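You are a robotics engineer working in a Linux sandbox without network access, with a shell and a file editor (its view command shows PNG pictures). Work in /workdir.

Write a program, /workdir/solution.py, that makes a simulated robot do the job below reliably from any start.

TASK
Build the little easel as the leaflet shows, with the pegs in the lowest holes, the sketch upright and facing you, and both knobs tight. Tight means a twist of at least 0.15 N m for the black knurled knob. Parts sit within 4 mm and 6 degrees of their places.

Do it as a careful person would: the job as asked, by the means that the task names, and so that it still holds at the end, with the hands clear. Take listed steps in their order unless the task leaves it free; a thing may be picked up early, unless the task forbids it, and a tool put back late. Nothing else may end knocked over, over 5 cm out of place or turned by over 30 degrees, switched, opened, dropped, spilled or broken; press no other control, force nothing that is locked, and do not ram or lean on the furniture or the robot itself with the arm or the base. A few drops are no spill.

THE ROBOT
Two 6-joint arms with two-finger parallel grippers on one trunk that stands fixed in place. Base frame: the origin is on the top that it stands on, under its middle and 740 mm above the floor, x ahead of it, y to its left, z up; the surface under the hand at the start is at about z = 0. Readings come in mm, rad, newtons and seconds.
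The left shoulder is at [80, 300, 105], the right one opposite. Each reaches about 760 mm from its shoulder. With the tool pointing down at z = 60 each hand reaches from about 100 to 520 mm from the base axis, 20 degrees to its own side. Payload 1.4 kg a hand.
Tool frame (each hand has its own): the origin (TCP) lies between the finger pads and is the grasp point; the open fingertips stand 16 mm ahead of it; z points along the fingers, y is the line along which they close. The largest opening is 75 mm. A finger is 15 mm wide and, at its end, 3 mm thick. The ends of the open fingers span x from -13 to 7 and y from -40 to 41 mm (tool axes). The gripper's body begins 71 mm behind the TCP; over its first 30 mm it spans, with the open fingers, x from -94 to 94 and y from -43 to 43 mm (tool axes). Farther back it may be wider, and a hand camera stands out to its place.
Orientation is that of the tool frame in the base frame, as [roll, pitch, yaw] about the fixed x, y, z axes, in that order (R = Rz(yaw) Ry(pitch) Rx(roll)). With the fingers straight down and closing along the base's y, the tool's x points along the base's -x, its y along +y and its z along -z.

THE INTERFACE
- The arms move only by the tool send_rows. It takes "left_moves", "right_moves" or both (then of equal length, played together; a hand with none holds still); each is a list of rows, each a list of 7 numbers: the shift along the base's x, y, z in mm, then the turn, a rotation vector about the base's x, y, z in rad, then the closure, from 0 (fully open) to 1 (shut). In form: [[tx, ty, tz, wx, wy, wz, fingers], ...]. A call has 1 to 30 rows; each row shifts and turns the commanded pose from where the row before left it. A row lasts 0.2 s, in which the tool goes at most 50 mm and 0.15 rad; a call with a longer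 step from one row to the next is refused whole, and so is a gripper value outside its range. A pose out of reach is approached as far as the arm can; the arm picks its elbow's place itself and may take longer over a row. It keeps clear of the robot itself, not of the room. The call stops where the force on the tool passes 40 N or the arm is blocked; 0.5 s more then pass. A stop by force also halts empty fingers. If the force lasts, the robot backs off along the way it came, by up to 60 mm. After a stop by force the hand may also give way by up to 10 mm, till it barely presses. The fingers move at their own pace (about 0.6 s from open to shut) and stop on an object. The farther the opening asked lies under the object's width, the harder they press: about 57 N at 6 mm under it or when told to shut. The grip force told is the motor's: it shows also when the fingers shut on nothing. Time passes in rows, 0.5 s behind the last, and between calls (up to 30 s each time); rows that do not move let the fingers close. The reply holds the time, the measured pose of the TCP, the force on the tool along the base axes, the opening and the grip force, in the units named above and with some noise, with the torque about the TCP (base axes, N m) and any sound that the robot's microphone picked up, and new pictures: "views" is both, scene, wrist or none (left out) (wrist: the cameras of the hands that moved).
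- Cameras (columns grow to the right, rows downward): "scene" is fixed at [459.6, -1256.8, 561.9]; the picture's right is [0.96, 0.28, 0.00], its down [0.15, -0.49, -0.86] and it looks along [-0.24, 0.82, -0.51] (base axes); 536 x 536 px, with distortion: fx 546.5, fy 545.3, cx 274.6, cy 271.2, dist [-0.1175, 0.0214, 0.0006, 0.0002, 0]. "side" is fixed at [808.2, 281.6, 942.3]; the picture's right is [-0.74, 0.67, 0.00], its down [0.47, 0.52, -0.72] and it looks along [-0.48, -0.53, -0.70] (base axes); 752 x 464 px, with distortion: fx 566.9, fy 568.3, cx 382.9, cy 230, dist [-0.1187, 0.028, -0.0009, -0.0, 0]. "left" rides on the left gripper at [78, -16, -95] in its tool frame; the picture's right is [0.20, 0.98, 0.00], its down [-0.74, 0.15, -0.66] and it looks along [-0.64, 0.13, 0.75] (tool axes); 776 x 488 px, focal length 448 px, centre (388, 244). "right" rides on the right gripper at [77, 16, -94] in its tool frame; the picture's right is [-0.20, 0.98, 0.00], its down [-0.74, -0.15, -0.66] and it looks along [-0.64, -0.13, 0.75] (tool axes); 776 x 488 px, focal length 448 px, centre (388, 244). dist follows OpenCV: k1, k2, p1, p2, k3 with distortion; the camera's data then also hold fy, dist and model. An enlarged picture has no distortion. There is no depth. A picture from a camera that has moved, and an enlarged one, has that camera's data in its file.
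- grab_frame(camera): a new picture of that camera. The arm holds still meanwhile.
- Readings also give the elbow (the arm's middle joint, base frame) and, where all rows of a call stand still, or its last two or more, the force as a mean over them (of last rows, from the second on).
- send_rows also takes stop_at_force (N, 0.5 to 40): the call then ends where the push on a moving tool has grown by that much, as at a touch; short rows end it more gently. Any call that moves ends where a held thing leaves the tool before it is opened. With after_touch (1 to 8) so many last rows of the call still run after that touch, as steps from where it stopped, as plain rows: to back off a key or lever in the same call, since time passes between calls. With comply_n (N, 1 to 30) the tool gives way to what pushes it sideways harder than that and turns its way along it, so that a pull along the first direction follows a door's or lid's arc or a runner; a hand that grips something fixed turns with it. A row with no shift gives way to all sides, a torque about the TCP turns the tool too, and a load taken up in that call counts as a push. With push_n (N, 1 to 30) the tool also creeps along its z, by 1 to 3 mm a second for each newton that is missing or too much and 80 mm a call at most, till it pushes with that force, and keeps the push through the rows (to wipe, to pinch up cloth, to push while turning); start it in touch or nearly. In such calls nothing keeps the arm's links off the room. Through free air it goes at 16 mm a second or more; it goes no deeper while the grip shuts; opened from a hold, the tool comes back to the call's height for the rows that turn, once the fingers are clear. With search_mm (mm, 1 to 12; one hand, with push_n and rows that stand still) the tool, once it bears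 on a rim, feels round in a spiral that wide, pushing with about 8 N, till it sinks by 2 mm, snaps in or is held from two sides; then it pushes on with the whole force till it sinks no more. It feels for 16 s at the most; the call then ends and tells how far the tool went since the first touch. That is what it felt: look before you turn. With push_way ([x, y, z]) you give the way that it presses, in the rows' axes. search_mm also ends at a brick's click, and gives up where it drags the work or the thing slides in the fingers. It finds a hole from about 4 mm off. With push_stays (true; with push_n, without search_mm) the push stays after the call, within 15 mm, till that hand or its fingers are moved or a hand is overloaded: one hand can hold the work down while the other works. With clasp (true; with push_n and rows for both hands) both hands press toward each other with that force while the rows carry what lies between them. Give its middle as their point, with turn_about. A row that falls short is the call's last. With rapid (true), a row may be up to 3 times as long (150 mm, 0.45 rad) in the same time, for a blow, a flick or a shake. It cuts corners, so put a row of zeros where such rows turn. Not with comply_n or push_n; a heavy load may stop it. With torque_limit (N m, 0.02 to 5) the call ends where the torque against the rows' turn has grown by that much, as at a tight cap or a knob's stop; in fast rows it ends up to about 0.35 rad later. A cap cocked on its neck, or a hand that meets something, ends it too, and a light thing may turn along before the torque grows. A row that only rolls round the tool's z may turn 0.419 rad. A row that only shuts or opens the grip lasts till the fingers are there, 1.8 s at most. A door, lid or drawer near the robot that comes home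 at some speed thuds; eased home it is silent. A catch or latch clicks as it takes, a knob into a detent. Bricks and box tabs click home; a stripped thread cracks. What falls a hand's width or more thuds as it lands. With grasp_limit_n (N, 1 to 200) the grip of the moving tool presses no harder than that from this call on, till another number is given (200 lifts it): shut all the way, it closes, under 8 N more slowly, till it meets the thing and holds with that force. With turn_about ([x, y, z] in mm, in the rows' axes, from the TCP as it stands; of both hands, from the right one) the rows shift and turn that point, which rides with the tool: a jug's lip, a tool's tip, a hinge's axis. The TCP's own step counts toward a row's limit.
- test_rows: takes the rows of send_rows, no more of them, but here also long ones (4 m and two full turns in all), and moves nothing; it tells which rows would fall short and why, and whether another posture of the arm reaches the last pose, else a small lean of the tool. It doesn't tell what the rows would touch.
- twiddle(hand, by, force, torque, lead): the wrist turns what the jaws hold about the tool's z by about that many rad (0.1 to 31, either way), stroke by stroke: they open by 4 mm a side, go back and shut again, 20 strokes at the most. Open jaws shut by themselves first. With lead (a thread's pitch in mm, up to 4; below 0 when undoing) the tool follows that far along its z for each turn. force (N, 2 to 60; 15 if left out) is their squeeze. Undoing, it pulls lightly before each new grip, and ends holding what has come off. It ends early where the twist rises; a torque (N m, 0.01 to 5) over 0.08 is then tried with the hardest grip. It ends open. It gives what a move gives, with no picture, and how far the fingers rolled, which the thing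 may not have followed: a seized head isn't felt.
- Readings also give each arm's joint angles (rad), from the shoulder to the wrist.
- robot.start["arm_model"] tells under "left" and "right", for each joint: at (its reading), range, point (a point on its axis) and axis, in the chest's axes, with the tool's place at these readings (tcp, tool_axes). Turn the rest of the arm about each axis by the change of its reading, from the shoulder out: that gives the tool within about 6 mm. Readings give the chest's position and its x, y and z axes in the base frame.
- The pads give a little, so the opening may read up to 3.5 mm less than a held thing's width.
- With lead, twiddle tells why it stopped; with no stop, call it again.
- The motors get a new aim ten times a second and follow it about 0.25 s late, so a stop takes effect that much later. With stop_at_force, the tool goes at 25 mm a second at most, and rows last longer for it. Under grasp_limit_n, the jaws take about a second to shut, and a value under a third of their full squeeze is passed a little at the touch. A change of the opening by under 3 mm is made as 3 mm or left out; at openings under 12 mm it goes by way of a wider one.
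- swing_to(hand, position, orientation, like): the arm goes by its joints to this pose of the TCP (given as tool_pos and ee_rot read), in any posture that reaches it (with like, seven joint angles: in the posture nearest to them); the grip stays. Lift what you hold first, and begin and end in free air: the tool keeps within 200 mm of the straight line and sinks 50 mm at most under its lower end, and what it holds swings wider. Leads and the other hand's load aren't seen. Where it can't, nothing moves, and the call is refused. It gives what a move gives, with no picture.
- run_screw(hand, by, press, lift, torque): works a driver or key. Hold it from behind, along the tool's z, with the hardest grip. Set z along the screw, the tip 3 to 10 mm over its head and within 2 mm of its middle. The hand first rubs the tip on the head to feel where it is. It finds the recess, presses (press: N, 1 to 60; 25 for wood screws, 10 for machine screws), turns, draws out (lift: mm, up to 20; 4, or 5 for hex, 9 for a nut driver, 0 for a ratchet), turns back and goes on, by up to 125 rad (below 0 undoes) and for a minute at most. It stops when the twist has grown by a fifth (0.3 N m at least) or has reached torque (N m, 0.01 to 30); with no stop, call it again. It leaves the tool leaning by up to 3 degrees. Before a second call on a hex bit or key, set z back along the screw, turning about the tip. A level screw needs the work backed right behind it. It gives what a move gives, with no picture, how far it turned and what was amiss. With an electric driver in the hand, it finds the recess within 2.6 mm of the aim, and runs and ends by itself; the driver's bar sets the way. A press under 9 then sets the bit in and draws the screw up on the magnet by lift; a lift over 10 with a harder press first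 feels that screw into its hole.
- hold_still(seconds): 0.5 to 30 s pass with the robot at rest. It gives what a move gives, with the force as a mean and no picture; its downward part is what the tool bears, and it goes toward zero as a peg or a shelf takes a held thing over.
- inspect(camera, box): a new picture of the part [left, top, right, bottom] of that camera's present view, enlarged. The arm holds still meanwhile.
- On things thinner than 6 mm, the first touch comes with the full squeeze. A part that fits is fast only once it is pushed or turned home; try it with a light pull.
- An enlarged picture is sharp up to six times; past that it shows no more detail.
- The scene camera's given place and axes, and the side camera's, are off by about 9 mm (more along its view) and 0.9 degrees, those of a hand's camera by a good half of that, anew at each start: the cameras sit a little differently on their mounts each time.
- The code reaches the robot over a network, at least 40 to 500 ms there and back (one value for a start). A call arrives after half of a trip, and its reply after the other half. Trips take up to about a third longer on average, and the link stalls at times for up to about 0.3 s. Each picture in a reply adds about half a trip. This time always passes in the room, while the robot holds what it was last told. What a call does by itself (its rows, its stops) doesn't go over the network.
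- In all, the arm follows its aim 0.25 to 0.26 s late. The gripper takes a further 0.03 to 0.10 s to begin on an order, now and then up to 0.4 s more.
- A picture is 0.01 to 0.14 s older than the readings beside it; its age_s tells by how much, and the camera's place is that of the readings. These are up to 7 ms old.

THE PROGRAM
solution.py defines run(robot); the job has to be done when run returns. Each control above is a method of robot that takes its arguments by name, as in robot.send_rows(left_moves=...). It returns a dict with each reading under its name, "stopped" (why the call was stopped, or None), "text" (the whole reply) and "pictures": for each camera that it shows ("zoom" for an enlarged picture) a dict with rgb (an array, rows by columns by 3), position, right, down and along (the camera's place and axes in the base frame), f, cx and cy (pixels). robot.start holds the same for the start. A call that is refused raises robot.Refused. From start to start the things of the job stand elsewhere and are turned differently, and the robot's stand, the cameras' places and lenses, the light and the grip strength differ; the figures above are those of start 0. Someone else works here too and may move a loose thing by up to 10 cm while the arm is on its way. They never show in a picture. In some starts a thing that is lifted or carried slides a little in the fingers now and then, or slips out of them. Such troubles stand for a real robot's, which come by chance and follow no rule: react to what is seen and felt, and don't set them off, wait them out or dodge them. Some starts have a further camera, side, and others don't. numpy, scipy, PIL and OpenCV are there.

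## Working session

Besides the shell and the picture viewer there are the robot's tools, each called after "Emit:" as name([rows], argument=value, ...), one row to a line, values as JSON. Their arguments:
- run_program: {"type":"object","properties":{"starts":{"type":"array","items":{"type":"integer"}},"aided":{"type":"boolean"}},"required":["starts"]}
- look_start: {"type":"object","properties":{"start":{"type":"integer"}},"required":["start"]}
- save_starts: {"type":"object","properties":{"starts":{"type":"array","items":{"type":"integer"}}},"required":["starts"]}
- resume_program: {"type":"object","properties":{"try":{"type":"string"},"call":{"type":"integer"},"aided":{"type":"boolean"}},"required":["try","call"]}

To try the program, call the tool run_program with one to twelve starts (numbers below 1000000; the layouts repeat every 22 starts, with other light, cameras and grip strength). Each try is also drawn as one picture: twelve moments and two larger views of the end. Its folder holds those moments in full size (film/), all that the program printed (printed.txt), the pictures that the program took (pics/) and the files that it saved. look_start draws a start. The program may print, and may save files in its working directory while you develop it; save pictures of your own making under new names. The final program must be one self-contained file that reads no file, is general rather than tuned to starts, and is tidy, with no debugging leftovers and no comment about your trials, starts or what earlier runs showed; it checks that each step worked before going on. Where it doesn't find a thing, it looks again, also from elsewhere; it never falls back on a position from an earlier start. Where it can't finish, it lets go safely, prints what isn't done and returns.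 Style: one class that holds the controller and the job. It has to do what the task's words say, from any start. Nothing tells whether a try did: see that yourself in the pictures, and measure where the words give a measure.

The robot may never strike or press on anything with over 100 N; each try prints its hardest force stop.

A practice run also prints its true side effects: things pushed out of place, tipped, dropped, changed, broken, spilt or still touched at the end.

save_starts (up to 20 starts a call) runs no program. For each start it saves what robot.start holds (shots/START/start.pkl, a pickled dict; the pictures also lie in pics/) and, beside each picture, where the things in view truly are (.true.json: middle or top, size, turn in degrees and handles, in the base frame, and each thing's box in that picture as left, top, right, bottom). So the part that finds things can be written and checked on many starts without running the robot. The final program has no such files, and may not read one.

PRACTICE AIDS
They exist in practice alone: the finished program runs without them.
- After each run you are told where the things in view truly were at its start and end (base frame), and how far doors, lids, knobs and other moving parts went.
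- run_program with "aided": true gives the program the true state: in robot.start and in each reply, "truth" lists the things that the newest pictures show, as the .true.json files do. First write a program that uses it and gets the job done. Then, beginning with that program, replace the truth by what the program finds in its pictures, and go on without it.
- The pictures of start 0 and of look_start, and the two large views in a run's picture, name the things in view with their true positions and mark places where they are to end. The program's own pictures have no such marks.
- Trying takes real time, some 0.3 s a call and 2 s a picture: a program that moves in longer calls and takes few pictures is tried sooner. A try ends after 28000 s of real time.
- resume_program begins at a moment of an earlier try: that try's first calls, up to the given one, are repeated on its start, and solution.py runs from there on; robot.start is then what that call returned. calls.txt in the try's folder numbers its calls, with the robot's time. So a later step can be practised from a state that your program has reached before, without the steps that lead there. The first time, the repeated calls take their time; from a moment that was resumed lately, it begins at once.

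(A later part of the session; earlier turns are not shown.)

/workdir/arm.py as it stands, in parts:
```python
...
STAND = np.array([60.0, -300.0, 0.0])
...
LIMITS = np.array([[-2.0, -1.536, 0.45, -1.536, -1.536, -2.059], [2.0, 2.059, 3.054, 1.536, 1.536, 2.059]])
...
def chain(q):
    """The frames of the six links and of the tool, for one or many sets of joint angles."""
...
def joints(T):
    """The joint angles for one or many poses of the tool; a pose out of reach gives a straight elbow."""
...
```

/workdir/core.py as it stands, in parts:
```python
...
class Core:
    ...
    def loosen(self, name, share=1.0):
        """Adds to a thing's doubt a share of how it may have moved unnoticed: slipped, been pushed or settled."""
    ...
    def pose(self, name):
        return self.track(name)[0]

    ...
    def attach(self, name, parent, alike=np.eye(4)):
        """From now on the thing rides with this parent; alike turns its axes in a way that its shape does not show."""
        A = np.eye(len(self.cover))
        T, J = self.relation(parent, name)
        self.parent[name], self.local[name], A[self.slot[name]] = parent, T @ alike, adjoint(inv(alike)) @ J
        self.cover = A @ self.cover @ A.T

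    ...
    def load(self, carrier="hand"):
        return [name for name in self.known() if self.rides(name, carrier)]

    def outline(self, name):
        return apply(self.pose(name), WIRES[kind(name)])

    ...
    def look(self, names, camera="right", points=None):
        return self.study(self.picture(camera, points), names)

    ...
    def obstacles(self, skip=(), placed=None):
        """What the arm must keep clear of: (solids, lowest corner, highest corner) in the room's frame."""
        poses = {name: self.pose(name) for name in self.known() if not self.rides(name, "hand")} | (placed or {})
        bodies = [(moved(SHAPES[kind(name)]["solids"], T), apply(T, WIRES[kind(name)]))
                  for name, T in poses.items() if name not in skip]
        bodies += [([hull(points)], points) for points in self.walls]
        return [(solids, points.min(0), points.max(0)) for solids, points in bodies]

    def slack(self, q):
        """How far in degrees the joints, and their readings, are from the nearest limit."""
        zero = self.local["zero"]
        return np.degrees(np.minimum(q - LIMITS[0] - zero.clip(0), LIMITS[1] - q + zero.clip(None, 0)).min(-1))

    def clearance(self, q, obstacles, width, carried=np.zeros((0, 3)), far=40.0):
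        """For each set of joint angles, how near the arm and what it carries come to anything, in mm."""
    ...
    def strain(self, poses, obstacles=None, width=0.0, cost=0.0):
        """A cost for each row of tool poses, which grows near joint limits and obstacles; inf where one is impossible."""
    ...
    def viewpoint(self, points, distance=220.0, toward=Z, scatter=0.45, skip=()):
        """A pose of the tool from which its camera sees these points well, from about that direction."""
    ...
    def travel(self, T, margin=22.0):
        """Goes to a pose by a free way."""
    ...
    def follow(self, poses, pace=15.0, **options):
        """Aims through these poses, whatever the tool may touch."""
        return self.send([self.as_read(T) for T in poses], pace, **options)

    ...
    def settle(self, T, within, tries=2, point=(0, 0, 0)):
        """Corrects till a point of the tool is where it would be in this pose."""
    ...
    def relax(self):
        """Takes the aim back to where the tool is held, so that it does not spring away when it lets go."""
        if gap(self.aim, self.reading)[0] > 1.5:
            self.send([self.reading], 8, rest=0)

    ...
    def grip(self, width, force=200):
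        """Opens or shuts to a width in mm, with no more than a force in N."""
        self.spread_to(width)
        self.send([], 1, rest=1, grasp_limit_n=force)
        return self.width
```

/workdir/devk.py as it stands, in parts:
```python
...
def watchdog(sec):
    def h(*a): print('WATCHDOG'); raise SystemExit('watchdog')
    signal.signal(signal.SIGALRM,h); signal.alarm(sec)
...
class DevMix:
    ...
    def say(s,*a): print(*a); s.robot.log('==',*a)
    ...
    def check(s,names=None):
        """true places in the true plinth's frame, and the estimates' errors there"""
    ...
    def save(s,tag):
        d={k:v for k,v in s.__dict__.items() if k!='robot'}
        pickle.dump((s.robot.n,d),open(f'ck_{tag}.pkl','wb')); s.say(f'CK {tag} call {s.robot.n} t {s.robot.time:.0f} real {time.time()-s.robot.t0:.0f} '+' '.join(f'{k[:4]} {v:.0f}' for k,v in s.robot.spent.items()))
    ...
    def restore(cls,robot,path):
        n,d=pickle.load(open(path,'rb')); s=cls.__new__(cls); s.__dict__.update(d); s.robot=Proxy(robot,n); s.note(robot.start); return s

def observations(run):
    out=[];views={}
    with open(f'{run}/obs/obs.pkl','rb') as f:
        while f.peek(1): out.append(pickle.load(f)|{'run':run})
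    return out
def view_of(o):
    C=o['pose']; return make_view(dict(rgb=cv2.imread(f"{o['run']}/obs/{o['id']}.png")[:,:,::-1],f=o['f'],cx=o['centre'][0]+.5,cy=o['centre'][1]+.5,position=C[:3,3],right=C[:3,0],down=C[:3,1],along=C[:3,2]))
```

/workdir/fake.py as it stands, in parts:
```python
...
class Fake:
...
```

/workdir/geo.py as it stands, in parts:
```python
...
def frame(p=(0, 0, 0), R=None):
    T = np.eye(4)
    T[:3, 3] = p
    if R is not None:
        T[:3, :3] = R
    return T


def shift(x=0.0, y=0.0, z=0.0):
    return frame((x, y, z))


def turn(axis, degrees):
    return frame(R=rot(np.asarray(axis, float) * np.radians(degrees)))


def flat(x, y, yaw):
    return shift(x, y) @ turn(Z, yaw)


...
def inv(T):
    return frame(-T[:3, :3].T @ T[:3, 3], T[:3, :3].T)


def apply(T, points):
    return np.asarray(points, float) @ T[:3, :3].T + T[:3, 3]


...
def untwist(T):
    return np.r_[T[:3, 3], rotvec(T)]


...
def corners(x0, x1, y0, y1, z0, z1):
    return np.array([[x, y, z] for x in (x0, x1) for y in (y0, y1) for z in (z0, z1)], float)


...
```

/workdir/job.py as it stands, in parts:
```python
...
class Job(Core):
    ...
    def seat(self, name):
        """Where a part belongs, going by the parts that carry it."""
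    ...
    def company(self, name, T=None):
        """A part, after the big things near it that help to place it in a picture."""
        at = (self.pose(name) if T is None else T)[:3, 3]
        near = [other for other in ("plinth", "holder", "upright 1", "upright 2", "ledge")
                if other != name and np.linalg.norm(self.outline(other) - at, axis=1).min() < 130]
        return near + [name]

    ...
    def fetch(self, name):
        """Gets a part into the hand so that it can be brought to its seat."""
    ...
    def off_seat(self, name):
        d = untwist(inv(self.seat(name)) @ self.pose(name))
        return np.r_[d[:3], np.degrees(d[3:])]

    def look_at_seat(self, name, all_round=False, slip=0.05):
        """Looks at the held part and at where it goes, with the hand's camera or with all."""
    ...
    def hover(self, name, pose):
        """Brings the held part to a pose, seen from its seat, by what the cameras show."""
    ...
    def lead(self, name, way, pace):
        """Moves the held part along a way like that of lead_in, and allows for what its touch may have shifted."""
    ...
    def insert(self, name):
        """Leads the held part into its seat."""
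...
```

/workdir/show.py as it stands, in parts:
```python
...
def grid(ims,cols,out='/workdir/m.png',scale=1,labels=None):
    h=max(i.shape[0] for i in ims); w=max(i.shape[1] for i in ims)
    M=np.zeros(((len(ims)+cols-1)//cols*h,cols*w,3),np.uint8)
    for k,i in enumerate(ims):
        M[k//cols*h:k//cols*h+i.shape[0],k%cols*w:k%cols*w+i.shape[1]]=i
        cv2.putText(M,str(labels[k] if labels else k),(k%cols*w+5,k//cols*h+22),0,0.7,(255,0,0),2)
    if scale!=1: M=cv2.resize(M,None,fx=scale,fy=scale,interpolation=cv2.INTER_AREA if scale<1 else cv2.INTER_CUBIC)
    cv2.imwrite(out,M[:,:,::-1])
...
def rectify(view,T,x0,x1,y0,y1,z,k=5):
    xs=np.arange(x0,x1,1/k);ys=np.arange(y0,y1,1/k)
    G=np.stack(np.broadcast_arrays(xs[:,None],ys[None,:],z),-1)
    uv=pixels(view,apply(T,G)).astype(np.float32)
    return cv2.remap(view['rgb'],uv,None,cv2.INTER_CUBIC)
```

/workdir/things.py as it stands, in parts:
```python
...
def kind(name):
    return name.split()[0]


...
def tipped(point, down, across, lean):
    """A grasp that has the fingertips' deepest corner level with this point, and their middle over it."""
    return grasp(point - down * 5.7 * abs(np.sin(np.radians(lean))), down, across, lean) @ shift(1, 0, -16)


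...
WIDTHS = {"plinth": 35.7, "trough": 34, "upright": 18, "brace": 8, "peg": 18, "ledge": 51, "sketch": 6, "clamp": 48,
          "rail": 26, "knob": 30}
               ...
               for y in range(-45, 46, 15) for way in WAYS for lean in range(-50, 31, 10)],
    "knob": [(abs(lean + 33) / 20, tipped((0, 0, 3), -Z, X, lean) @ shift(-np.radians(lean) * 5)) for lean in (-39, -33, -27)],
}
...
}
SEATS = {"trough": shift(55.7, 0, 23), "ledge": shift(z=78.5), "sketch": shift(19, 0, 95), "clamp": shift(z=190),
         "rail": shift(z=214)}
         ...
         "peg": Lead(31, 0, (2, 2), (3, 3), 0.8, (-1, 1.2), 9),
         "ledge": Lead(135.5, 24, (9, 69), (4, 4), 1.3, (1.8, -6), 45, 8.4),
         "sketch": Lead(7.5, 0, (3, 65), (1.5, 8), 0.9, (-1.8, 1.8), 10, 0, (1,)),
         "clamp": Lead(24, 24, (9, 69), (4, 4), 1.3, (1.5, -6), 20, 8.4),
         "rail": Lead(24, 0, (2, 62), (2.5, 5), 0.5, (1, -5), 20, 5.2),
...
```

```bash
cd /workdir && grep -v "see \|^#" runs/020_start0/log.txt | cut -c1-200
```

```text
STEP peg 1
slide upright 1 20 [ 396.69 -252.68 -100.  ] [ 0.   -9.27 81.63]
ways [0.59 0.59 0.42 0.42]
hover peg 1 [-0.2   0.72  1.22]
led in peg 1 [ 0.4   0.53 28.38  0.18  0.88 -0.97]
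pushed peg 1 [-0.22  0.03 20.02 -0.61  0.05 -1.12]
pushed peg 1 [ 0.03 -0.07 11.67 -0.03 -0.06 -1.08]
pushed peg 1 [-0.29 -0.17  4.09 -0.06  0.33 -1.72]
pushed peg 1 [-1.09 -0.33  1.31 -0.22  0.89 -0.83]
pushed peg 1 [-3.14 -0.06  1.19 -0.33  1.17 -0.43]
peg 1 [ 1.11 -0.24  3.23 -0.57  1.8  -0.07]
== peg 1 TRUE[  7.9 -60.3  70. ] err[-0.   0.8 -0.7] yaw4 tilt92
== CK peg1 call 237 t 382 real 213 send 156 grab 26 insp 13
STEP peg 2
ways [0.64 0.64 0.42 0.42]
hover peg 2 [-0.61  0.83  0.27]
led in peg 2 [-0.31  0.78 29.21 -0.    0.4   1.16]
hover peg 2 [-0.38  0.32 -0.36]
led in peg 2 [ 3.79 -0.71 30.65  0.57 -0.04 -0.59]
hover peg 2 [-0.05  0.26 -1.8 ]
led in peg 2 [-3.47  4.7  29.97  0.37  0.9   0.88]
hover peg 2 [ 0.87 -1.68 -0.92]
hover peg 2 [-2.02 -0.25 -1.05]
hover peg 2 [-1.53  0.02 -0.61]
led in peg 2 [ 0.47  1.21 29.    0.07  1.22  0.18]
hover peg 2 [-2.29  0.98  0.6 ]
hover peg 2 [-0.49  0.9   0.36]
led in peg 2 [ 1.38  0.66 28.37 -0.17  0.82  0.87]
pushed peg 2 [ 0.12 -0.18 19.04 -0.81  0.28  0.25]
pushed peg 2 [ 0.02  0.07 15.04  0.03  1.77  0.47]
pushed peg 2 [ 0.1  -0.07  5.52 -0.45  0.5   0.13]
pushed peg 2 [-0.41 -0.15  3.11 -0.11  1.45  0.52]
pushed peg 2 [-0.49 -0.22  1.45 -0.28  1.23  0.59]
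peg 2 [ 0.79 -0.09  4.31 -0.48  1.64 -0.13]
== peg 2 TRUE[ 9.2 60.5 70. ] err[-0.3  0.5 -1.1] yaw11 tilt92
== CK peg2 call 329 t 514 real 496 send 357 grab 58 insp 42
STEP ledge
ways [ 0.42 20.46  0.47   inf]
hover ledge [-0.7  -0.61  0.69]
led in ledge [ -0.59  -0.11 118.08  -0.37   0.26  -0.13]
pushed ledge [ 0.39  0.49 71.08 -0.08  0.19 -0.03]
pushed ledge [ 0.41  0.64 25.54 -0.22  0.08 -0.11]
pushed ledge [ 0.48  0.65 -0.11 -0.13  0.25 -0.16]
   wider upright 1
   wider upright 2
ledge [ 0.91  0.84 -0.31  0.01 -1.99 -0.5 ]
== ledge TRUE[ 9.5  0.3 90. ] err[0.6 0.4 0.5] yaw0 tilt2
== CK ledge call 389 t 608 real 698 send 490 grab 78 insp 74
STEP sketch
ways [0.42 0.42]
hover sketch [ 0.05 -1.17 -1.36]
led in sketch [ 0.1  -0.17  2.55 -0.1   0.16  0.38]
pushed sketch [ 0.09 -1.62 -0.84 -0.38  0.06  0.33]
sketch [ 0.   -0.78 -7.61  0.05  0.94 -0.01]
== sketch TRUE[ 19.5   0.1 137. ] err[-1.1 -0.4  0.3] yaw1 tilt1
== CK sketch call 419 t 655 real 777 send 541 grab 88 insp 85
STEP clamp
ways [ 0.42 20.42  0.42 20.42]
   wider clamp
hover clamp [ 0.2  -1.26 -1.13]
   wider upright 1
   wider upright 1
   wider clamp
led in clamp [ 0.13 -1.24  6.17 -0.73  0.1   0.04]
pushed clamp [-0.18 -1.59 -2.5  -0.73 -0.54  0.38]
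clamp [ 0.32 -0.52 -3.8  -0.03 -3.01  0.01]
== clamp TRUE[  9.5   0.3 197. ] err[-2.2 -0.8 -0.4] yaw1 tilt2
== CK clamp call 472 t 745 real 901 send 623 grab 103 insp 99
STEP rail
ways [ 0.42 20.42  0.56 20.42]
hover rail [-0.04 -0.   -0.35]
led in rail [-1.4  -1.03 10.91 -0.44  1.    0.02]
pushed rail [-0.95  0.79  2.59  0.21  0.71  0.09]
pushed rail [-1.08  0.69  2.61  0.33  0.45  0.1 ]
pushed rail [-1.36 -0.48  2.85  0.31  0.5   0.14]
pushed rail [-1.58 -1.61  2.9   0.35  0.5   0.19]
pushed rail [-1.72 -2.21  2.97  0.33  0.59  0.25]
   wider upright 2
   wider upright 1
rail [-1.47  1.44  1.63 -0.    0.54 -0.18]
== rail TRUE[  1.3   2.6 222. ] err[-0.7  0.5  0.6] yaw-180 tilt1
== CK rail call 515 t 810 real 1024 send 708 grab 118 insp 112
```

View /workdir/runs/020_start0/film.png

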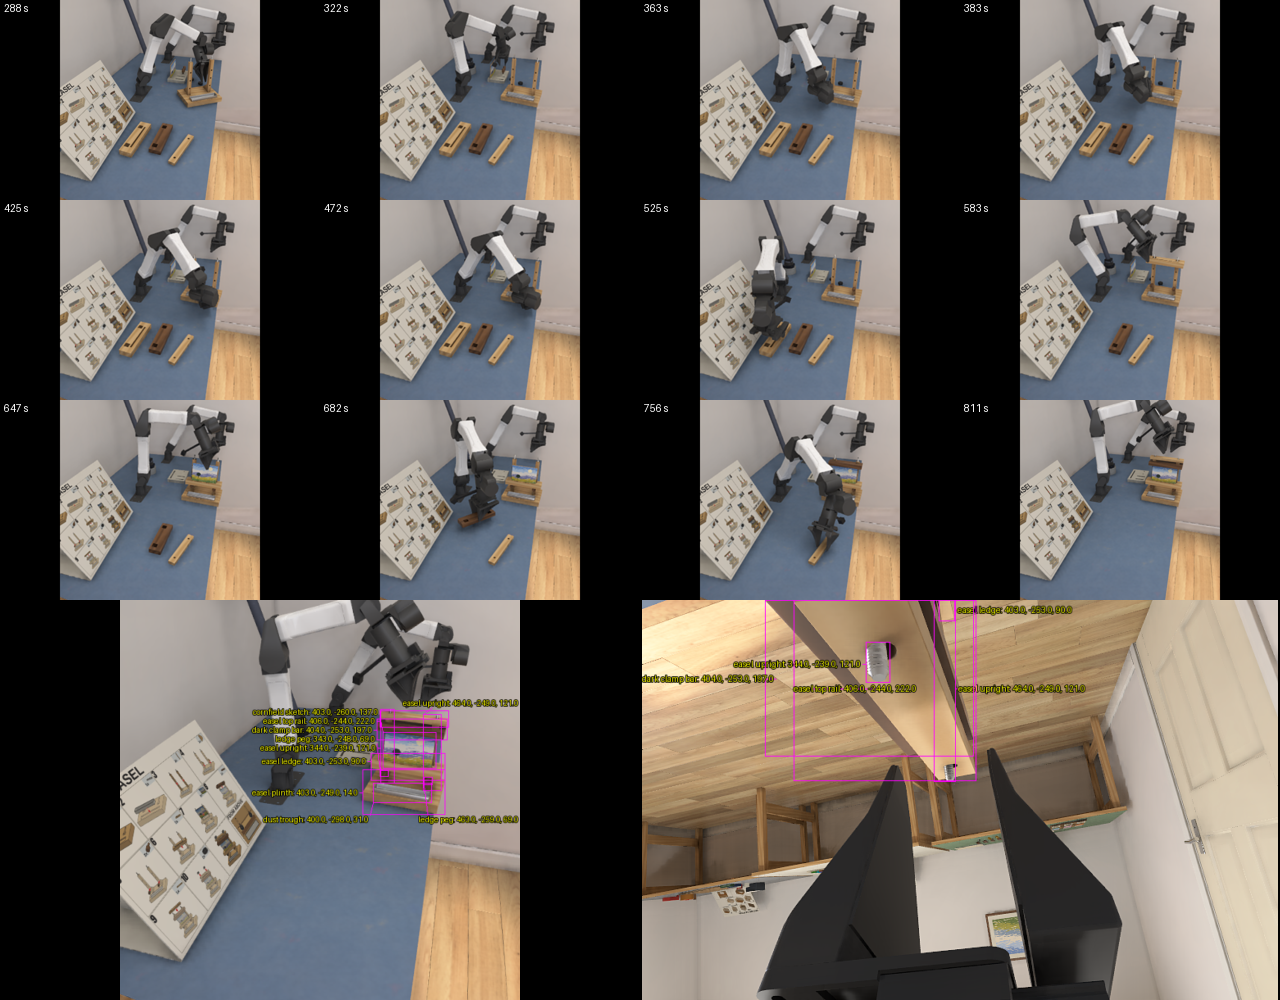

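```bash
cd /workdir && ls pics old runs/003_start8 runs/003_start8/pics runs/004_start4/pics runs/005_start8/pics | head -120
```

```text
old:
arm.py
core.py
d0.pkl
dev.py
devk.py
drv_drag.py
fake.py
fk2.py
geo_old.py
job.py
k0.pkl
k3.pkl
kin.py
kk0.pkl
kk3.pkl
parts.py
t1.py
t10.py
t11.py
t12.py
t13.py
t2.py
t3.py
t4.py
t5.py
t6.py
t7.py
t8.py
t9.py
things.py

pics:

runs/003_start8:
all.png
calls.txt
film
film.png
pics
printed.txt
solution.py
z0.png
z1.png
z2.png
z3.png
z4.png
z5.png

runs/003_start8/pics:
000_left.json
000_left.png
000_right.json
000_right.png
000_scene.json
000_scene.png
000_side.json
000_side.png
001_zoom.json
001_zoom.png
002_zoom.json
002_zoom.png
003_zoom.json
003_zoom.png
004_zoom.json
004_zoom.png
005_zoom.json
005_zoom.png
006_zoom.json
006_zoom.png
007_zoom.json
007_zoom.png

runs/004_start4/pics:
000_left.json
000_left.png
000_right.json
000_right.png
000_scene.json
000_scene.png
000_side.json
000_side.png

runs/005_start8/pics:
000_left.json
000_left.png
000_right.json
000_right.png
000_scene.json
000_scene.png
000_side.json
000_side.png
001_zoom.json
001_zoom.png
002_zoom.json
002_zoom.png
003_zoom.json
003_zoom.png
004_zoom.json
004_zoom.png
005_zoom.json
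005_zoom.png
006_zoom.json
006_zoom.png
```

View /workdir/runs/003_start8/all.png

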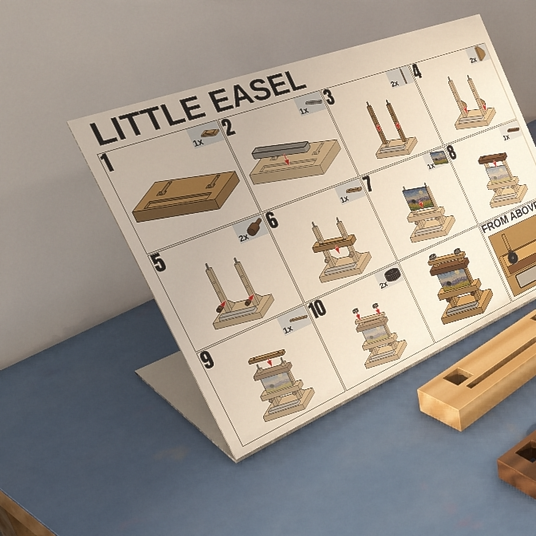

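```bash
cd /workdir && python3 - <<'E'
from things import *
np.set_printoptions(precision=1,suppress=True,linewidth=200)
for r in (260,300,340,380,420,480):
    out=[]
    for lean in (-60,-50,-42,-36,-30,-24,24,30,36,45,60):
        G=tipped((0,0,3),-Z,X,lean)@shift(-np.radians(lean)*5)
        yaws=np.arange(-180,180,2)
        T=np.array([flat(*STAND[:2],0)@shift(r,0,236)@turn(Z,y)@G for y in yaws]); q=joints(T)
        ok=np.degrees(np.minimum(q-LIMITS[0],LIMITS[1]-q).min(1))>6
        best=0;run=0;at=0
        for i,o in enumerate(np.r_[ok,ok]):
            run=run+1 if o else 0
            if run>best: best,at=run,i
        out.append(f'{lean}:{min(best,180)*2}')
    print(r,out)
E
```

```text
260 ['-60:102', '-50:98', '-42:90', '-36:82', '-30:62', '-24:0', '24:0', '30:0', '36:0', '45:6', '60:12']
300 ['-60:110', '-50:110', '-42:102', '-36:90', '-30:74', '-24:18', '24:0', '30:0', '36:2', '45:10', '60:16']
340 ['-60:118', '-50:114', '-42:106', '-36:94', '-30:74', '-24:0', '24:0', '30:0', '36:2', '45:10', '60:14']
380 ['-60:122', '-50:114', '-42:106', '-36:90', '-30:66', '-24:0', '24:0', '30:0', '36:2', '45:10', '60:12']
420 ['-60:122', '-50:114', '-42:102', '-36:82', '-30:46', '-24:0', '24:0', '30:0', '36:0', '45:6', '60:12']
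480 ['-60:118', '-50:106', '-42:82', '-36:42', '-30:0', '-24:0', '24:0', '30:0', '36:0', '45:2', '60:8']
```

```bash
cd /workdir && sed -i 's/"ledge": shift(z=78.5), "sketch": shift(19, 0, 95), "clamp": shift(z=190)/"ledge": shift(z=78), "sketch": shift(19, 0, 87), "clamp": shift(z=187)/; s/"sketch": Lead(7.5,/"sketch": Lead(15,/; s/"clamp": Lead(24, 24/"clamp": Lead(27, 24/; s/"ledge": Lead(135.5,/"ledge": Lead(136,/' things.py && cp solution.py drv_chain.py && cat > solution.py <<'E'
import sys; sys.path.insert(0,'/workdir')
from devk import *
from job import *
class B(DevMix,Job): pass
def run(robot):
    watchdog(1200)
    b=B.restore(robot,'/workdir/runs/020_start0/ck_rail.pkl')
    P=b.pose('plinth'); pts=apply(P,corners(0,30,-70,70,180,200))
    try:
        b.travel(b.viewpoint(pts,170,P[:3,:3]@[1,-.3,-.45],.25,skip=['clamp']),30)
        b.look(['plinth','upright 1','upright 2','ledge','sketch','clamp','rail'])
    except Setback as e: b.say(e)
    name='knob 2'
    b.fetch(name)
    G=inv(b.local[name])
    def span():
        c=frame(b.seat(name)[:3,3]); a=np.arange(0,720,4)
        tools=np.array([[c@turn(Z,y)@shift(z=h)@G for h in(0,14)] for y in a[:90]])
        ok=np.isfinite(b.strain(tools,b.obstacles([name]),40))&(b.slack(joints(tools)).min(1)>5)
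        ok=np.r_[ok,ok]; runs=[(np.argmin(np.r_[ok[i:],False]),i) for i in range(90)]; n,i=max(runs)
        return a[i+n-1],a[i]
    hi,lo=span(); b.say('span',hi,lo,'G',untwist(G))
    def at(y,h): return frame(b.seat(name)[:3,3])@turn(Z,y)@shift(z=h)
    rel=lambda y,h: inv(b.seat(name))@at(y,h)
    b.travel(at(hi,28)@G)
    b.look_at_seat(name,True,.25)
    G=inv(b.local[name])
    b.hover(name,rel(hi,14)); b.check([name]); b.save('hover')
    b.lead(name,[(rel(hi,9),0,np.zeros(3)),(rel(hi,8),2,np.zeros(3))],2)
    b.look_at_seat(name,True,.1); b.say('on',b.off_seat(name)); b.check([name]); b.save('on')
    for k in range(5):
        h=b.off_seat(name)[2]; G=inv(b.local[name]); G=turn(Z,0)@G
        b.lead(name,[(rel(y,h-1),1,np.zeros(3)) for y in np.linspace(hi,lo,12)],21)
        b.look_at_seat(name,k==0,.1); b.say('turned',b.off_seat(name),b.robot.last['text'][-200:] if 0 else ''); b.check([name])
        b.relax(); b.grip(40); b.attach(name,'plinth'); b.loosen(name,.3)
        h=b.off_seat(name)[2]
        b.follow([at(y,h)@G for y in np.linspace(lo,hi,12)],21)
        b.look(b.company(name)); b.say('back',b.off_seat(name)); b.check([name]); b.save(f'k{k}')
        b.settle(at(hi,b.off_seat(name)[2])@G,1.5,1)
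        b.shut(name); b.attach(name,'hand',inv(b.pose(name))@frame(b.pose(name)[:3,3])@turn(Z,hi))
E
cat > fk3.py <<'E'
"""Offline run of solution.py from a checkpoint."""
from fake import *
import job,solution,traceback
job.Job.study=lambda s,view,names:{n:True for n in names}
def shut(s,name): s.grip(WIDTHS[kind(name)])
job.Job.shut=shut
DevMix.check=lambda s,n=None:None
DevMix.save=lambda s,t:None
os.makedirs('/tmp/fk',exist_ok=True); os.chdir('/tmp/fk')
f=Fake(int(sys.argv[1])); n,d=pickle.load(open('/workdir/'+sys.argv[2],'rb')); T=d['reading']; f.T['right']=T
f.start=dict(f.start,time_s=100,right_tool_pos=T[:3,3].tolist(),right_ee_rot=Rotation.from_matrix(T[:3,:3]).as_euler('xyz').tolist(),right_gripper_width=d['width'])
t=time.time(); solution.run(f); print('rows',f.rows,'pics',f.pics,'cpu %.0f'%(time.time()-t))
E
timeout 300 python3 fk3.py 0 runs/020_start0/ck_rail.pkl
```

```text
the hand finds no place to look from
span 288 244 G [  0.01 -11.12  17.14  -1.89   1.89   0.56]
on [ 0.29 -1.43  5.97 -0.11 -0.63 22.91]
turned [ -0.75  -0.2    3.92   0.38  -0.47 -21.05] 
back [  0.19   0.42   3.69   0.37  -0.43 -20.95]
turned [ -0.72  -0.18   1.65   0.38  -0.48 -21.04] 
back [  0.27   0.5    1.48   0.37  -0.44 -20.94]
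turned [ -0.7   -0.17  -0.57   0.38  -0.48 -21.04] 
back [  0.29   0.46  -0.74   0.37  -0.44 -20.94]
turned [ -0.67  -0.15  -2.78   0.38  -0.48 -21.04] 
back [  0.29   0.47  -2.96   0.37  -0.44 -20.94]
turned [ -0.65  -0.13  -5.     0.38  -0.48 -21.04] 
back [  0.33   0.48  -5.17   0.37  -0.44 -20.94]
rows 213 pics 23 cpu 1
```

```bash
cd /workdir && python3 - <<'E'
s=open('solution.py').read()
s=s.replace("b.viewpoint(pts,170,P[:3,:3]@[1,-.3,-.45],.25,skip=['clamp']),30","b.viewpoint(pts,230,P[:3,:3]@[1,-.6,-.5],.3,skip=['clamp']),30")
s=s.replace("    def span():","    def span(G,hs=(0,14)):").replace("for h in(0,14)","for h in hs").replace("hi,lo=span();","""
    for lean in(-33,-39,-42,-45,-50,-55,-60): b.say(lean,np.subtract(*span(tipped((0,0,3),-Z,X,lean)@shift(-np.radians(lean)*5),(0,8))))
    hi,lo=span(G);""")
open('solution.py','w').write(s)
E
timeout 300 python3 fk3.py 0 runs/020_start0/ck_rail.pkl | head -10
python3 - <<'E'
from devk import *
from job import *
n,d=pickle.load(open('runs/020_start0/ck_rail.pkl','rb')); b=Job.__new__(Job); b.__dict__.update(d)
P=b.pose('plinth'); rng=np.random.default_rng(0)
q=rng.uniform(LIMITS[0]+.12,LIMITS[1]-.12,(400000,6)); C=inv(P)@chain(q)[:,6]@MOUNT
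v=np.array([19,0,187])-C[:,:3,3]; dist=np.linalg.norm(v,axis=1); ang=np.degrees(np.arccos((v*C[:,:3,2]).sum(1)/dist))
el=np.degrees(np.arcsin(v[:,2]/dist))
ok=np.flatnonzero((ang<25)&(dist<330)&(el>12)&(C[:,0,3]>60))
ok=ok[b.clearance(q[ok],b.obstacles(),75)>25]
for i in ok[np.argsort(-el[ok])][:8]: print(el[i].round(),dist[i].round(),C[i,:3,3],q[i].round(3).tolist())
E
```

```text
-33 48
-39 52
-42 52
-45 52
-50 24
-55 28
-60 24
span 288 244 G [  0.01 -11.04  17.12  -1.89   1.89   0.56]
on [ 0.29 -1.43  5.97 -0.11 -0.63 22.92]
turned [ -0.72  -0.2    3.92   0.38  -0.48 -21.04] 
33.0 218.0 [198.64 -29.45  66.58] [-0.578, -0.145, 2.604, -0.379, -1.372, -1.169]
31.0 229.0 [195.77 -86.43  69.91] [-0.68, -0.038, 2.247, 0.572, -1.402, -1.279]
29.0 247.0 [234.38 -13.62  67.64] [-0.511, 0.01, 2.808, -1.03, -1.026, -1.33]
29.0 277.0 [260.26  31.04  54.31] [-0.609, 0.251, 2.569, -1.127, -1.251, -1.089]
29.0 257.0 [ 116.05 -203.88   64.01] [-0.439, -1.168, 2.884, 0.307, -0.938, -0.661]
28.0 234.0 [ 198.65 -101.58   75.99] [-0.654, -0.366, 2.616, -0.177, -1.134, -0.758]
27.0 293.0 [ 122.55 -239.07   53.25] [-0.813, -1.2, 2.899, 0.425, -1.058, -0.526]
27.0 248.0 [ 116.69 -197.6    74.41] [-0.578, -0.996, 2.859, 0.057, -0.713, -0.191]
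```

```bash
cd /workdir && python3 - <<'E'
from devk import *
from job import *
n,d=pickle.load(open('runs/020_start0/ck_rail.pkl','rb')); b=Job.__new__(Job); b.__dict__.update(d)
c=frame(b.seat('knob 2')[:3,3]); print(c[:3,3],np.degrees(b.local['zero']))
for lean in(-36,-45):
  G=tipped((0,0,3),-Z,X,lean)@shift(-np.radians(lean)*5)
  for y in range(216,340,12):
    q=joints(c@turn(Z,y)@G); print(lean,y,np.degrees(q).round(),b.slack(q).round(),b.clearance(q,b.obstacles(['knob 2']),40).round(1))
E
```

```text
[ 462.55 -244.71  228.59] [-0.72  0.04 -0.67  0.83 -3.37  0.54]
-36 216 [  -1.   51.   14.  139.  -28. -133.] -51.0 [-9.2]
-36 228 [   1.   52.   14.  142.  -23. -143.] -54.0 [-8.8]
-36 240 [   2.   53.   14.  145.  -18. -153.] -57.0 [-9.8]
-36 252 [   4.   54.   14.  146.  -13. -162.] -58.0 [-9.1]
-36 264 [   6.   54.   14.  147.   -7. -171.] -59.0 [-9.5]
-36 276 [   8.   54.   14.  148.   -1. -179.] -61.0 [-9.9]
-36 288 [  9.  54.  14. 148.   5. 173.] -60.0 [-10.]
-36 300 [ 11.  54.  14. 147.  11. 165.] -59.0 [-10.]
-36 312 [ 13.  53.  14. 145.  17. 156.] -57.0 [-9.8]
-36 324 [ 15.  53.  14. 143.  22. 146.] -55.0 [-9.9]
-36 336 [ 16.  51.  14. 140.  27. 136.] -52.0 [-9.8]
-45 216 [  -3.   54.   14.  145.  -33. -139.] -57.0 [-9.9]
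-45 228 [  -2.   55.   14.  148.  -27. -149.] -60.0 [-9.1]
-45 240 [   1.   56.   14.  150.  -21. -157.] -62.0 [-9.9]
-45 252 [   3.   57.   14.  152.  -14. -165.] -64.0 [-9.3]
-45 264 [   5.   58.   14.  153.   -8. -172.] -65.0 [-9.9]
-45 276 [   7.   58.   14.  153.   -1. -179.] -65.0 [-9.7]
-45 288 [ 10.  58.  14. 153.   6. 174.] -65.0 [-10.]
-45 300 [ 12.  57.  14. 152.  12. 167.] -64.0 [-9.7]
-45 312 [ 14.  57.  14. 151.  19. 160.] -63.0 [-9.4]
-45 324 [ 17.  56.  14. 149.  25. 152.] -61.0 [-10.]
-45 336 [ 18.  55.  14. 146.  31. 142.] -58.0 [-9.6]
```

```bash
cd /workdir && python3 - <<'E'
from devk import *
from job import *
n,d=pickle.load(open('runs/020_start0/ck_rail.pkl','rb')); b=Job.__new__(Job); b.__dict__.update(d)
c=frame(b.seat('knob 2')[:3,3])
for lean in(-36,-45):
  G=tipped((0,0,3),-Z,X,lean)@shift(-np.radians(lean)*5)
  for y in range(36,160,12):
    q=joints(c@turn(Z,y)@G); print(lean,y,np.degrees(q).round(),b.slack(q).round(),b.clearance(q,b.obstacles(['knob 2']),40).round(1))
print(b.pose('rail'),b.outline('rail')[:,2].max())
E
```

```text
-36 36 [18. 31. 37. 99. 34. 68.] -11.0 [0.6]
-36 48 [17. 22. 52. 85. 30. 53.] 3.0 [0.6]
-36 60 [15. 16. 62. 76. 25. 39.] 12.0 [3.2]
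-36 72 [13. 11. 68. 69. 18. 26.] 19.0 [5.6]
-36 84 [11.  9. 71. 65. 10. 14.] 23.0 [5.9]
-36 96 [ 8.  8. 73. 64.  1.  2.] 24.0 [4.2]
-36 108 [  6.   8.  72.  64.  -7. -10.] 24.0 [1.7]
-36 120 [  3.  10.  69.  68. -15. -22.] 20.0 [0.3]
-36 132 [  1.  14.  64.  73. -23. -35.] 15.0 [0.3]
-36 144 [ -1.  20.  56.  82. -29. -49.] 6.0 [0.4]
-36 156 [ -2.  28.  43.  94. -33. -64.] -6.0 [0.4]
-45 36 [22. 25. 51. 91. 43. 70.] -3.0 [-0.3]
-45 48 [21. 15. 66. 75. 39. 54.] 13.0 [-0.1]
-45 60 [19.  8. 76. 63. 32. 39.] 25.0 [3.3]
-45 72 [16.  3. 83. 55. 23. 25.] 33.0 [5.7]
-45 84 [12. -1. 86. 51. 13. 13.] 37.0 [5.9]
-45 96 [ 8. -2. 88. 49.  2.  2.] 39.0 [3.6]
-45 108 [  4.  -1.  87.  50. -10. -10.] 38.0 [1.8]
-45 120 [  1.   1.  84.  53. -20. -22.] 35.0 [-0.6]
-45 132 [ -2.   6.  78.  60. -30. -35.] 28.0 [-0.6]
-45 144 [ -5.  12.  69.  71. -37. -49.] 17.0 [-0.5]
-45 156 [ -6.  21.  56.  85. -42. -65.] 3.0 [-0.5]
[[  -0.07    1.      0.    404.06]
 [  -1.     -0.07   -0.01 -239.06]
 [  -0.01   -0.      1.    215.51]
 [   0.      0.      0.      1.  ]] 229.86747049636432
```

```bash
cd /workdir && python3 - <<'E'
s=open('things.py').read()
s=s.replace("tipped((0, 0, 3), -Z, X, lean) @ shift(-np.radians(lean) * 5)) for lean in (-39, -33, -27)]","tipped((0, lean / 14, 5.5), -Z, X, lean)) for lean in (-39, -33, -27)]").replace("abs(lean + 33) / 20, tipped((0, lean","abs(lean + 39) / 10, tipped((0, lean")
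open('things.py','w').write(s)
s=open('solution.py').read()
s=s.replace("b.viewpoint(pts,230,P[:3,:3]@[1,-.6,-.5],.3,skip=['clamp']),30","chain(np.array([-0.654,-0.366,2.616,-0.177,-1.134,-0.758]))[6],25")
s=s.replace("    for lean in(-33,-39,-42,-45,-50,-55,-60): b.say(lean,np.subtract(*span(tipped((0,0,3),-Z,X,lean)@shift(-np.radians(lean)*5),(0,8))))\n","")
s=s.replace("b.look(['plinth','upright 1','upright 2','ledge','sketch','clamp','rail'])","b.look(['plinth','upright 1','upright 2','ledge','sketch','clamp','rail']); b.look(['clamp'],'right',pts)")
s=s.replace("(0,14)","(3,12)")
open('solution.py','w').write(s)
E
timeout 300 python3 fk3.py 0 runs/020_start0/ck_rail.pkl | head -4
```

```text
span 308 220 G [ 1.88 -6.99 20.67 -2.09  1.6   0.74]
on [ 0.61 -1.11  5.98 -0.22 -0.7  42.85]
turned [ -1.6   -0.06   3.89   0.48  -0.39 -45.03] 
back [ -2.06   1.06   3.68   0.46  -0.36 -44.93]
```

Emit:
resume_program(try="020_start0", call=515, aided=true)

```text
start 0: the program ran to its end; ended at 922 s after 70 calls; force stops 0; side effects: easel knob1 is still touched; picture: runs/021_start0/film.png
truly, at the start (base frame, mm): easel plinth middle [273.0, -285.0, 14.0], turned 92.0 degrees; easel upright middle [326.0, -451.0, 9.0], turned 82.0 degrees; easel brace middle [240.0, -95.0, 31.0], turned 90.0 degrees; ledge peg middle [245.0, -8.0, 31.0], turned 90.0 degrees; easel upright middle [334.0, -513.0, 9.0], turned 88.0 degrees; easel brace middle [240.0, -50.0, 31.0], turned 90.0 degrees; ledge peg middle [245.0, 36.0, 31.0], turned 90.0 degrees; dust trough middle [409.0, -305.0, 8.0], turned 84.0 degrees; easel ledge middle [186.0, -681.0, 12.0], turned 86.0 degrees; cornfield sketch middle [180.0, -30.0, 56.0], turned 90.0 degrees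; dark clamp bar middle [284.0, -648.0, 10.0], turned 88.0 degrees; easel top rail middle [376.0, -685.0, 7.0], turned 75.0 degrees; black knurled knob middle [374.0, -96.0, 8.0], turned 114.0 degrees; black knurled knob middle [312.0, -52.0, 8.0], turned 95.0 degrees
truly, at the end (base frame, mm): easel plinth middle [403.0, -249.0, 14.0], turned -5.0 degrees; easel upright middle [343.0, -238.0, 121.0], turned 175.0 degrees; easel brace middle [347.0, -203.0, 39.0], turned -5.0 degrees; ledge peg middle [343.0, -249.0, 69.0], turned -1.0 degrees; easel upright middle [462.0, -247.0, 121.0], turned 175.0 degrees; easel brace middle [466.0, -213.0, 39.0], turned -5.0 degrees; ledge peg middle [462.0, -260.0, 69.0], turned 7.0 degrees; dust trough middle [400.0, -298.0, 31.0], turned -5.0 degrees; easel ledge middle [402.0, -252.0, 90.0], turned -5.0 degrees; cornfield sketch middle [401.0, -259.0, 137.0], turned -5.0 degrees; dark clamp bar middle [401.0, -250.0, 197.0], turned -4.0 degrees; easel top rail middle [402.0, -241.0, 222.0], turned 176.0 degrees; black knurled knob middle [374.0, -96.0, 8.0], turned 114.0 degrees; black knurled knob middle [461.0, -247.0, 242.0], turned 26.0 degrees
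span 308 220 G [ 2.05 -7.64 20.79 -2.09  1.6   0.74]
knob 2 TRUE[  4.1  62.  249. ] err[-4.3  0.4  1.3] yaw102 tilt0
CK hover call 541 t 850 real 101 send 70 grab 11 insp 14
on [-0.05 -0.43  7.09 -0.   -0.15 41.88]
knob 2 TRUE[  3.3  59.9 243. ] err[-0.9 -0.7  0.6] yaw102 tilt1
CK on call 545 t 852 real 117 send 76 grab 13 insp 20
turned [  0.58   0.14   7.11  -0.04  -0.2  -44.72] 
knob 2 TRUE[  0.3  59.7 243. ] err[ 0.7 -0.5  0.6] yaw15 tilt0
back [  1.9   -0.1    7.57  -0.11   0.1  -44.88]
knob 2 TRUE[  3.3  59.9 243. ] err[-0.9 -1.   1.1] yaw16 tilt1
CK k0 call 553 t 866 real 160 send 109 grab 17 insp 26
turned [  0.21  -0.66   6.81   0.18  -0.23 -44.07] 
knob 2 TRUE[  1.3  59.8 242. ] err[-0.6 -1.4  1.3] yaw-71 tilt0
back [  2.19  -1.     6.39   0.2    0.   -43.79]
knob 2 TRUE[  3.4  58.9 242. ] err[-0.7 -1.   0.9] yaw-71 tilt1
CK k1 call 561 t 880 real 197 send 141 grab 20 insp 26
turned [  0.16   0.04   5.7   -0.32  -0.57 -43.96] 
knob 2 TRUE[ -0.8  60.6 242. ] err[ 1.4 -1.5  0.2] yaw-157 tilt0
back [  0.67  -0.81   5.2   -0.27  -0.82 -43.89]
knob 2 TRUE[  0.3  59.7 242. ] err[ 0.8 -1.4 -0.3] yaw-157 tilt0
CK k2 call 569 t 894 real 235 send 174 grab 24 insp 26
turned [  1.39   2.36   4.04  -0.28  -0.51 -43.89] 
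knob 2 TRUE[  0.2  60.7 242. ] err[ 1.6  0.8 -1.5] yaw117 tilt0
back [  1.04   0.26   4.38  -0.23  -0.66 -43.69]
knob 2 TRUE[  0.2  60.7 242. ] err[ 1.2 -1.3 -1.1] yaw117 tilt0
CK k3 call 576 t 906 real 268 send 203 grab 27 insp 26
turned [ -2.01  -0.83   4.17   0.02  -0.73 -44.11] 
knob 2 TRUE[ -1.7  59.5 242. ] err[ 0.1 -1.3 -1.3] yaw31 tilt1
back [ -1.33   0.27   4.26   0.06  -0.58 -44.39]
knob 2 TRUE[  1.3  59.8 242. ] err[-2.2 -0.4 -1.2] yaw31 tilt0
CK k4 call 583 t 919 real 302 send 233 grab 31 insp 26
```

```bash
cd /workdir && ls runs/021_start0/obs | head -50 | tr '\n' ' '; grep TEXT runs/021_start0/log.txt; python3 - <<'E'
import cv2,glob
from show import grid
fs=sorted(glob.glob('runs/021_start0/obs/*.png'))
pick=[fs[0],fs[1]]+[f for f in fs if any(k in f for k in('0543','0544','0545','0548','0582','0583'))]
grid([cv2.imread(f)[:,:,::-1] for f in pick],3,labels=[f[-15:] for f in pick],scale=.67)
E
```

```text
0517_right.png 0518_right.png 0520_right.png 0522_right.png 0529_right.png 0530_scene.png 0531_side.png 0535_right.png 0536_scene.png 0537_side.png 0540_right.png 0543_right.png 0544_scene.png 0545_side.png 0547_right.png 0548_scene.png 0549_side.png 0553_right.png 0557_right.png 0561_right.png 0565_right.png 0569_right.png 0572_right.png 0576_right.png 0580_right.png 0583_right.png obs.pkl 
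```

View /workdir/m.png

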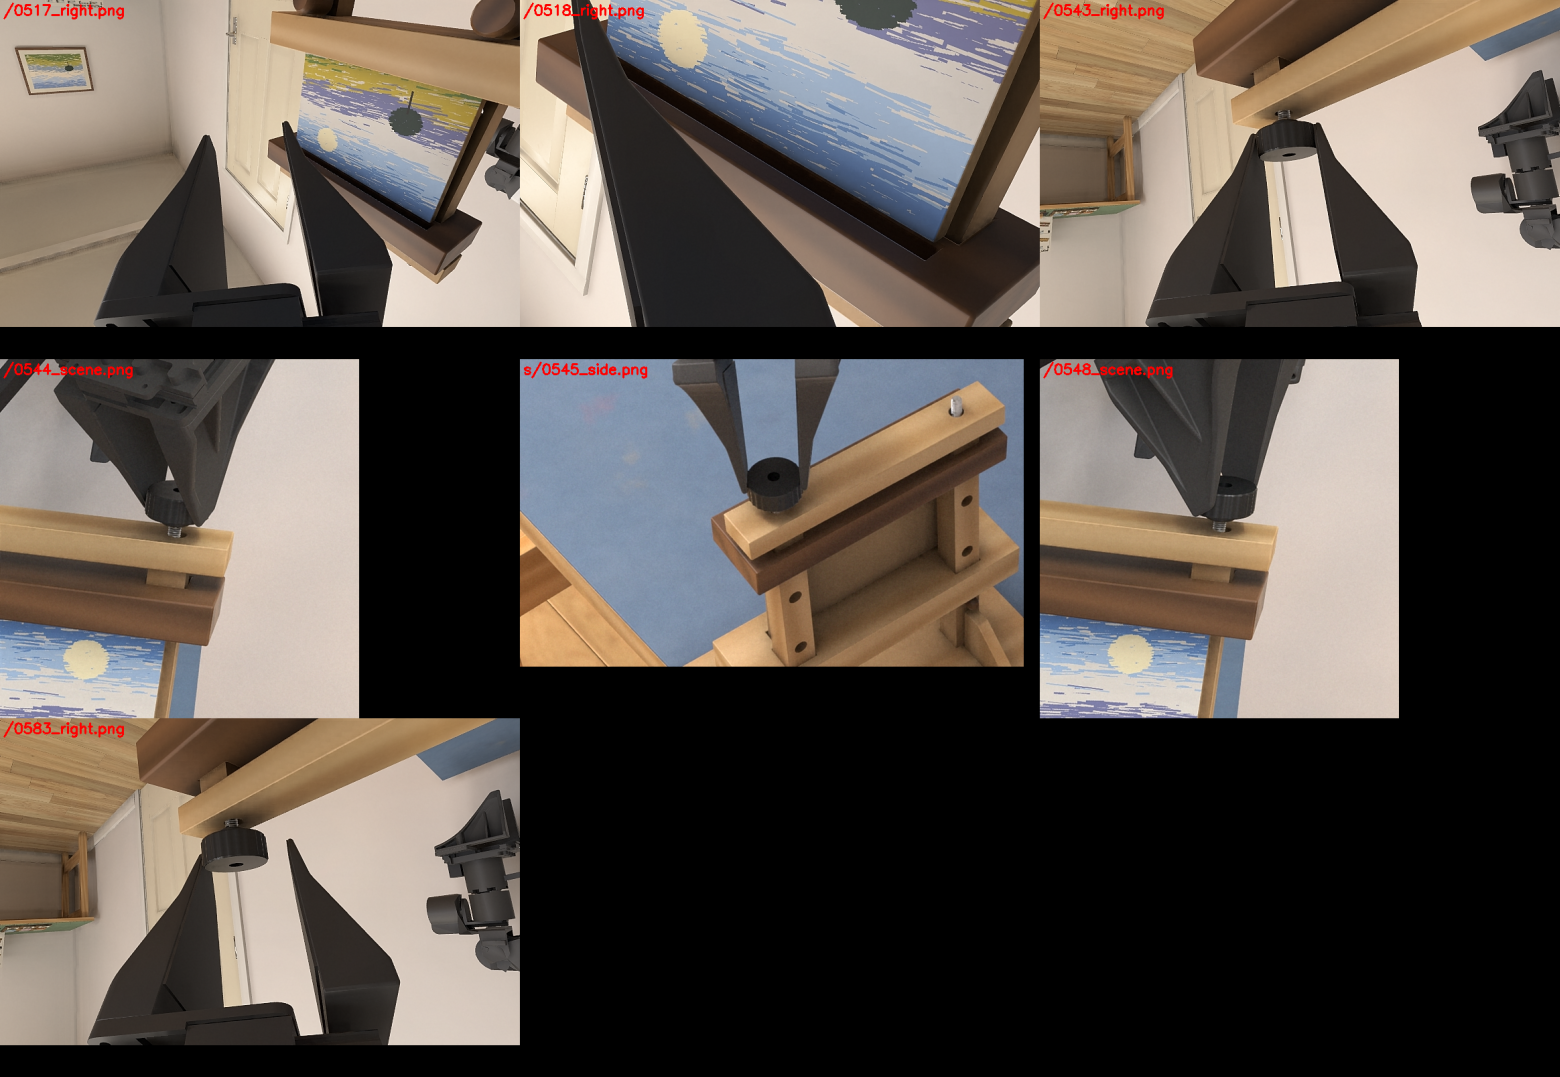

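```bash
cd /workdir && python3 - <<'E'
from devk import *
from show import *
obs=[o for o in observations('runs/021_start0') if o['id'] in('0518_right','0517_right')]
for o in obs: print(o['id'],o['name'],round(o['found']['share'],2),o['found']['pieces'])
o=[o for o in obs if o['id']=='0518_right'][0]; v=view_of(o); T=o['found']['pose']
v['rgb']=(255*(v['rgb']/255)**.5).astype('u1')
r=rectify(v,T,-20,40,-90,90,0,8)
for x in range(-20,41,5): cv2.line(r,(0,(x+20)*8),(25,(x+20)*8),(255,0,0),1); cv2.putText(r,str(x),(28,(x+20)*8+4),0,.4,(255,0,0))
for y in range(-90,91,10): cv2.line(r,((y+90)*8,0),((y+90)*8,12),(255,0,0),1); cv2.putText(r,str(y),((y+90)*8-8,24),0,.4,(255,0,0))
z=cv2.resize(v['rgb'][250:488,400:776],None,fx=3,fy=3,interpolation=cv2.INTER_CUBIC)
grid([r,z],1)
s=[o for o in obs if o['id']=='0517_right']; c=[o for o in s if o['name']=='clamp'][0]['found']['pose']
for o in s: print(o['name'],untwist(inv(c)@o['found']['pose'])*[1,1,1,57,57,57])
print(inv(T)[:3,3])
E
```

```text
0517_right plinth 0.0 0
0517_right upright 1 1.0 41
0517_right upright 2 0.0 0
0517_right ledge 0.99 73
0517_right sketch 0.98 62
0517_right clamp 0.89 53
0517_right rail 0.88 16
0518_right clamp 0.76 98
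plinth [ -11.14    0.33 -186.49    0.51    3.28   -0.17]
upright 1 [ -12.4   -60.85 -183.95   -0.02    4.08    0.16]
upright 2 [ -12.3    59.37 -181.53   -0.06    3.81   -0.23]
ledge [  -7.2    -0.11 -109.48    0.26    1.35   -0.08]
sketch [  12.42   -0.71 -102.28    0.71    1.67    0.6 ]
clamp [0. 0. 0. 0. 0. 0.]
rail [ 0.93  0.8  27.64  0.52  4.06  0.45]
[ 191.92 -117.94 -131.05]
```

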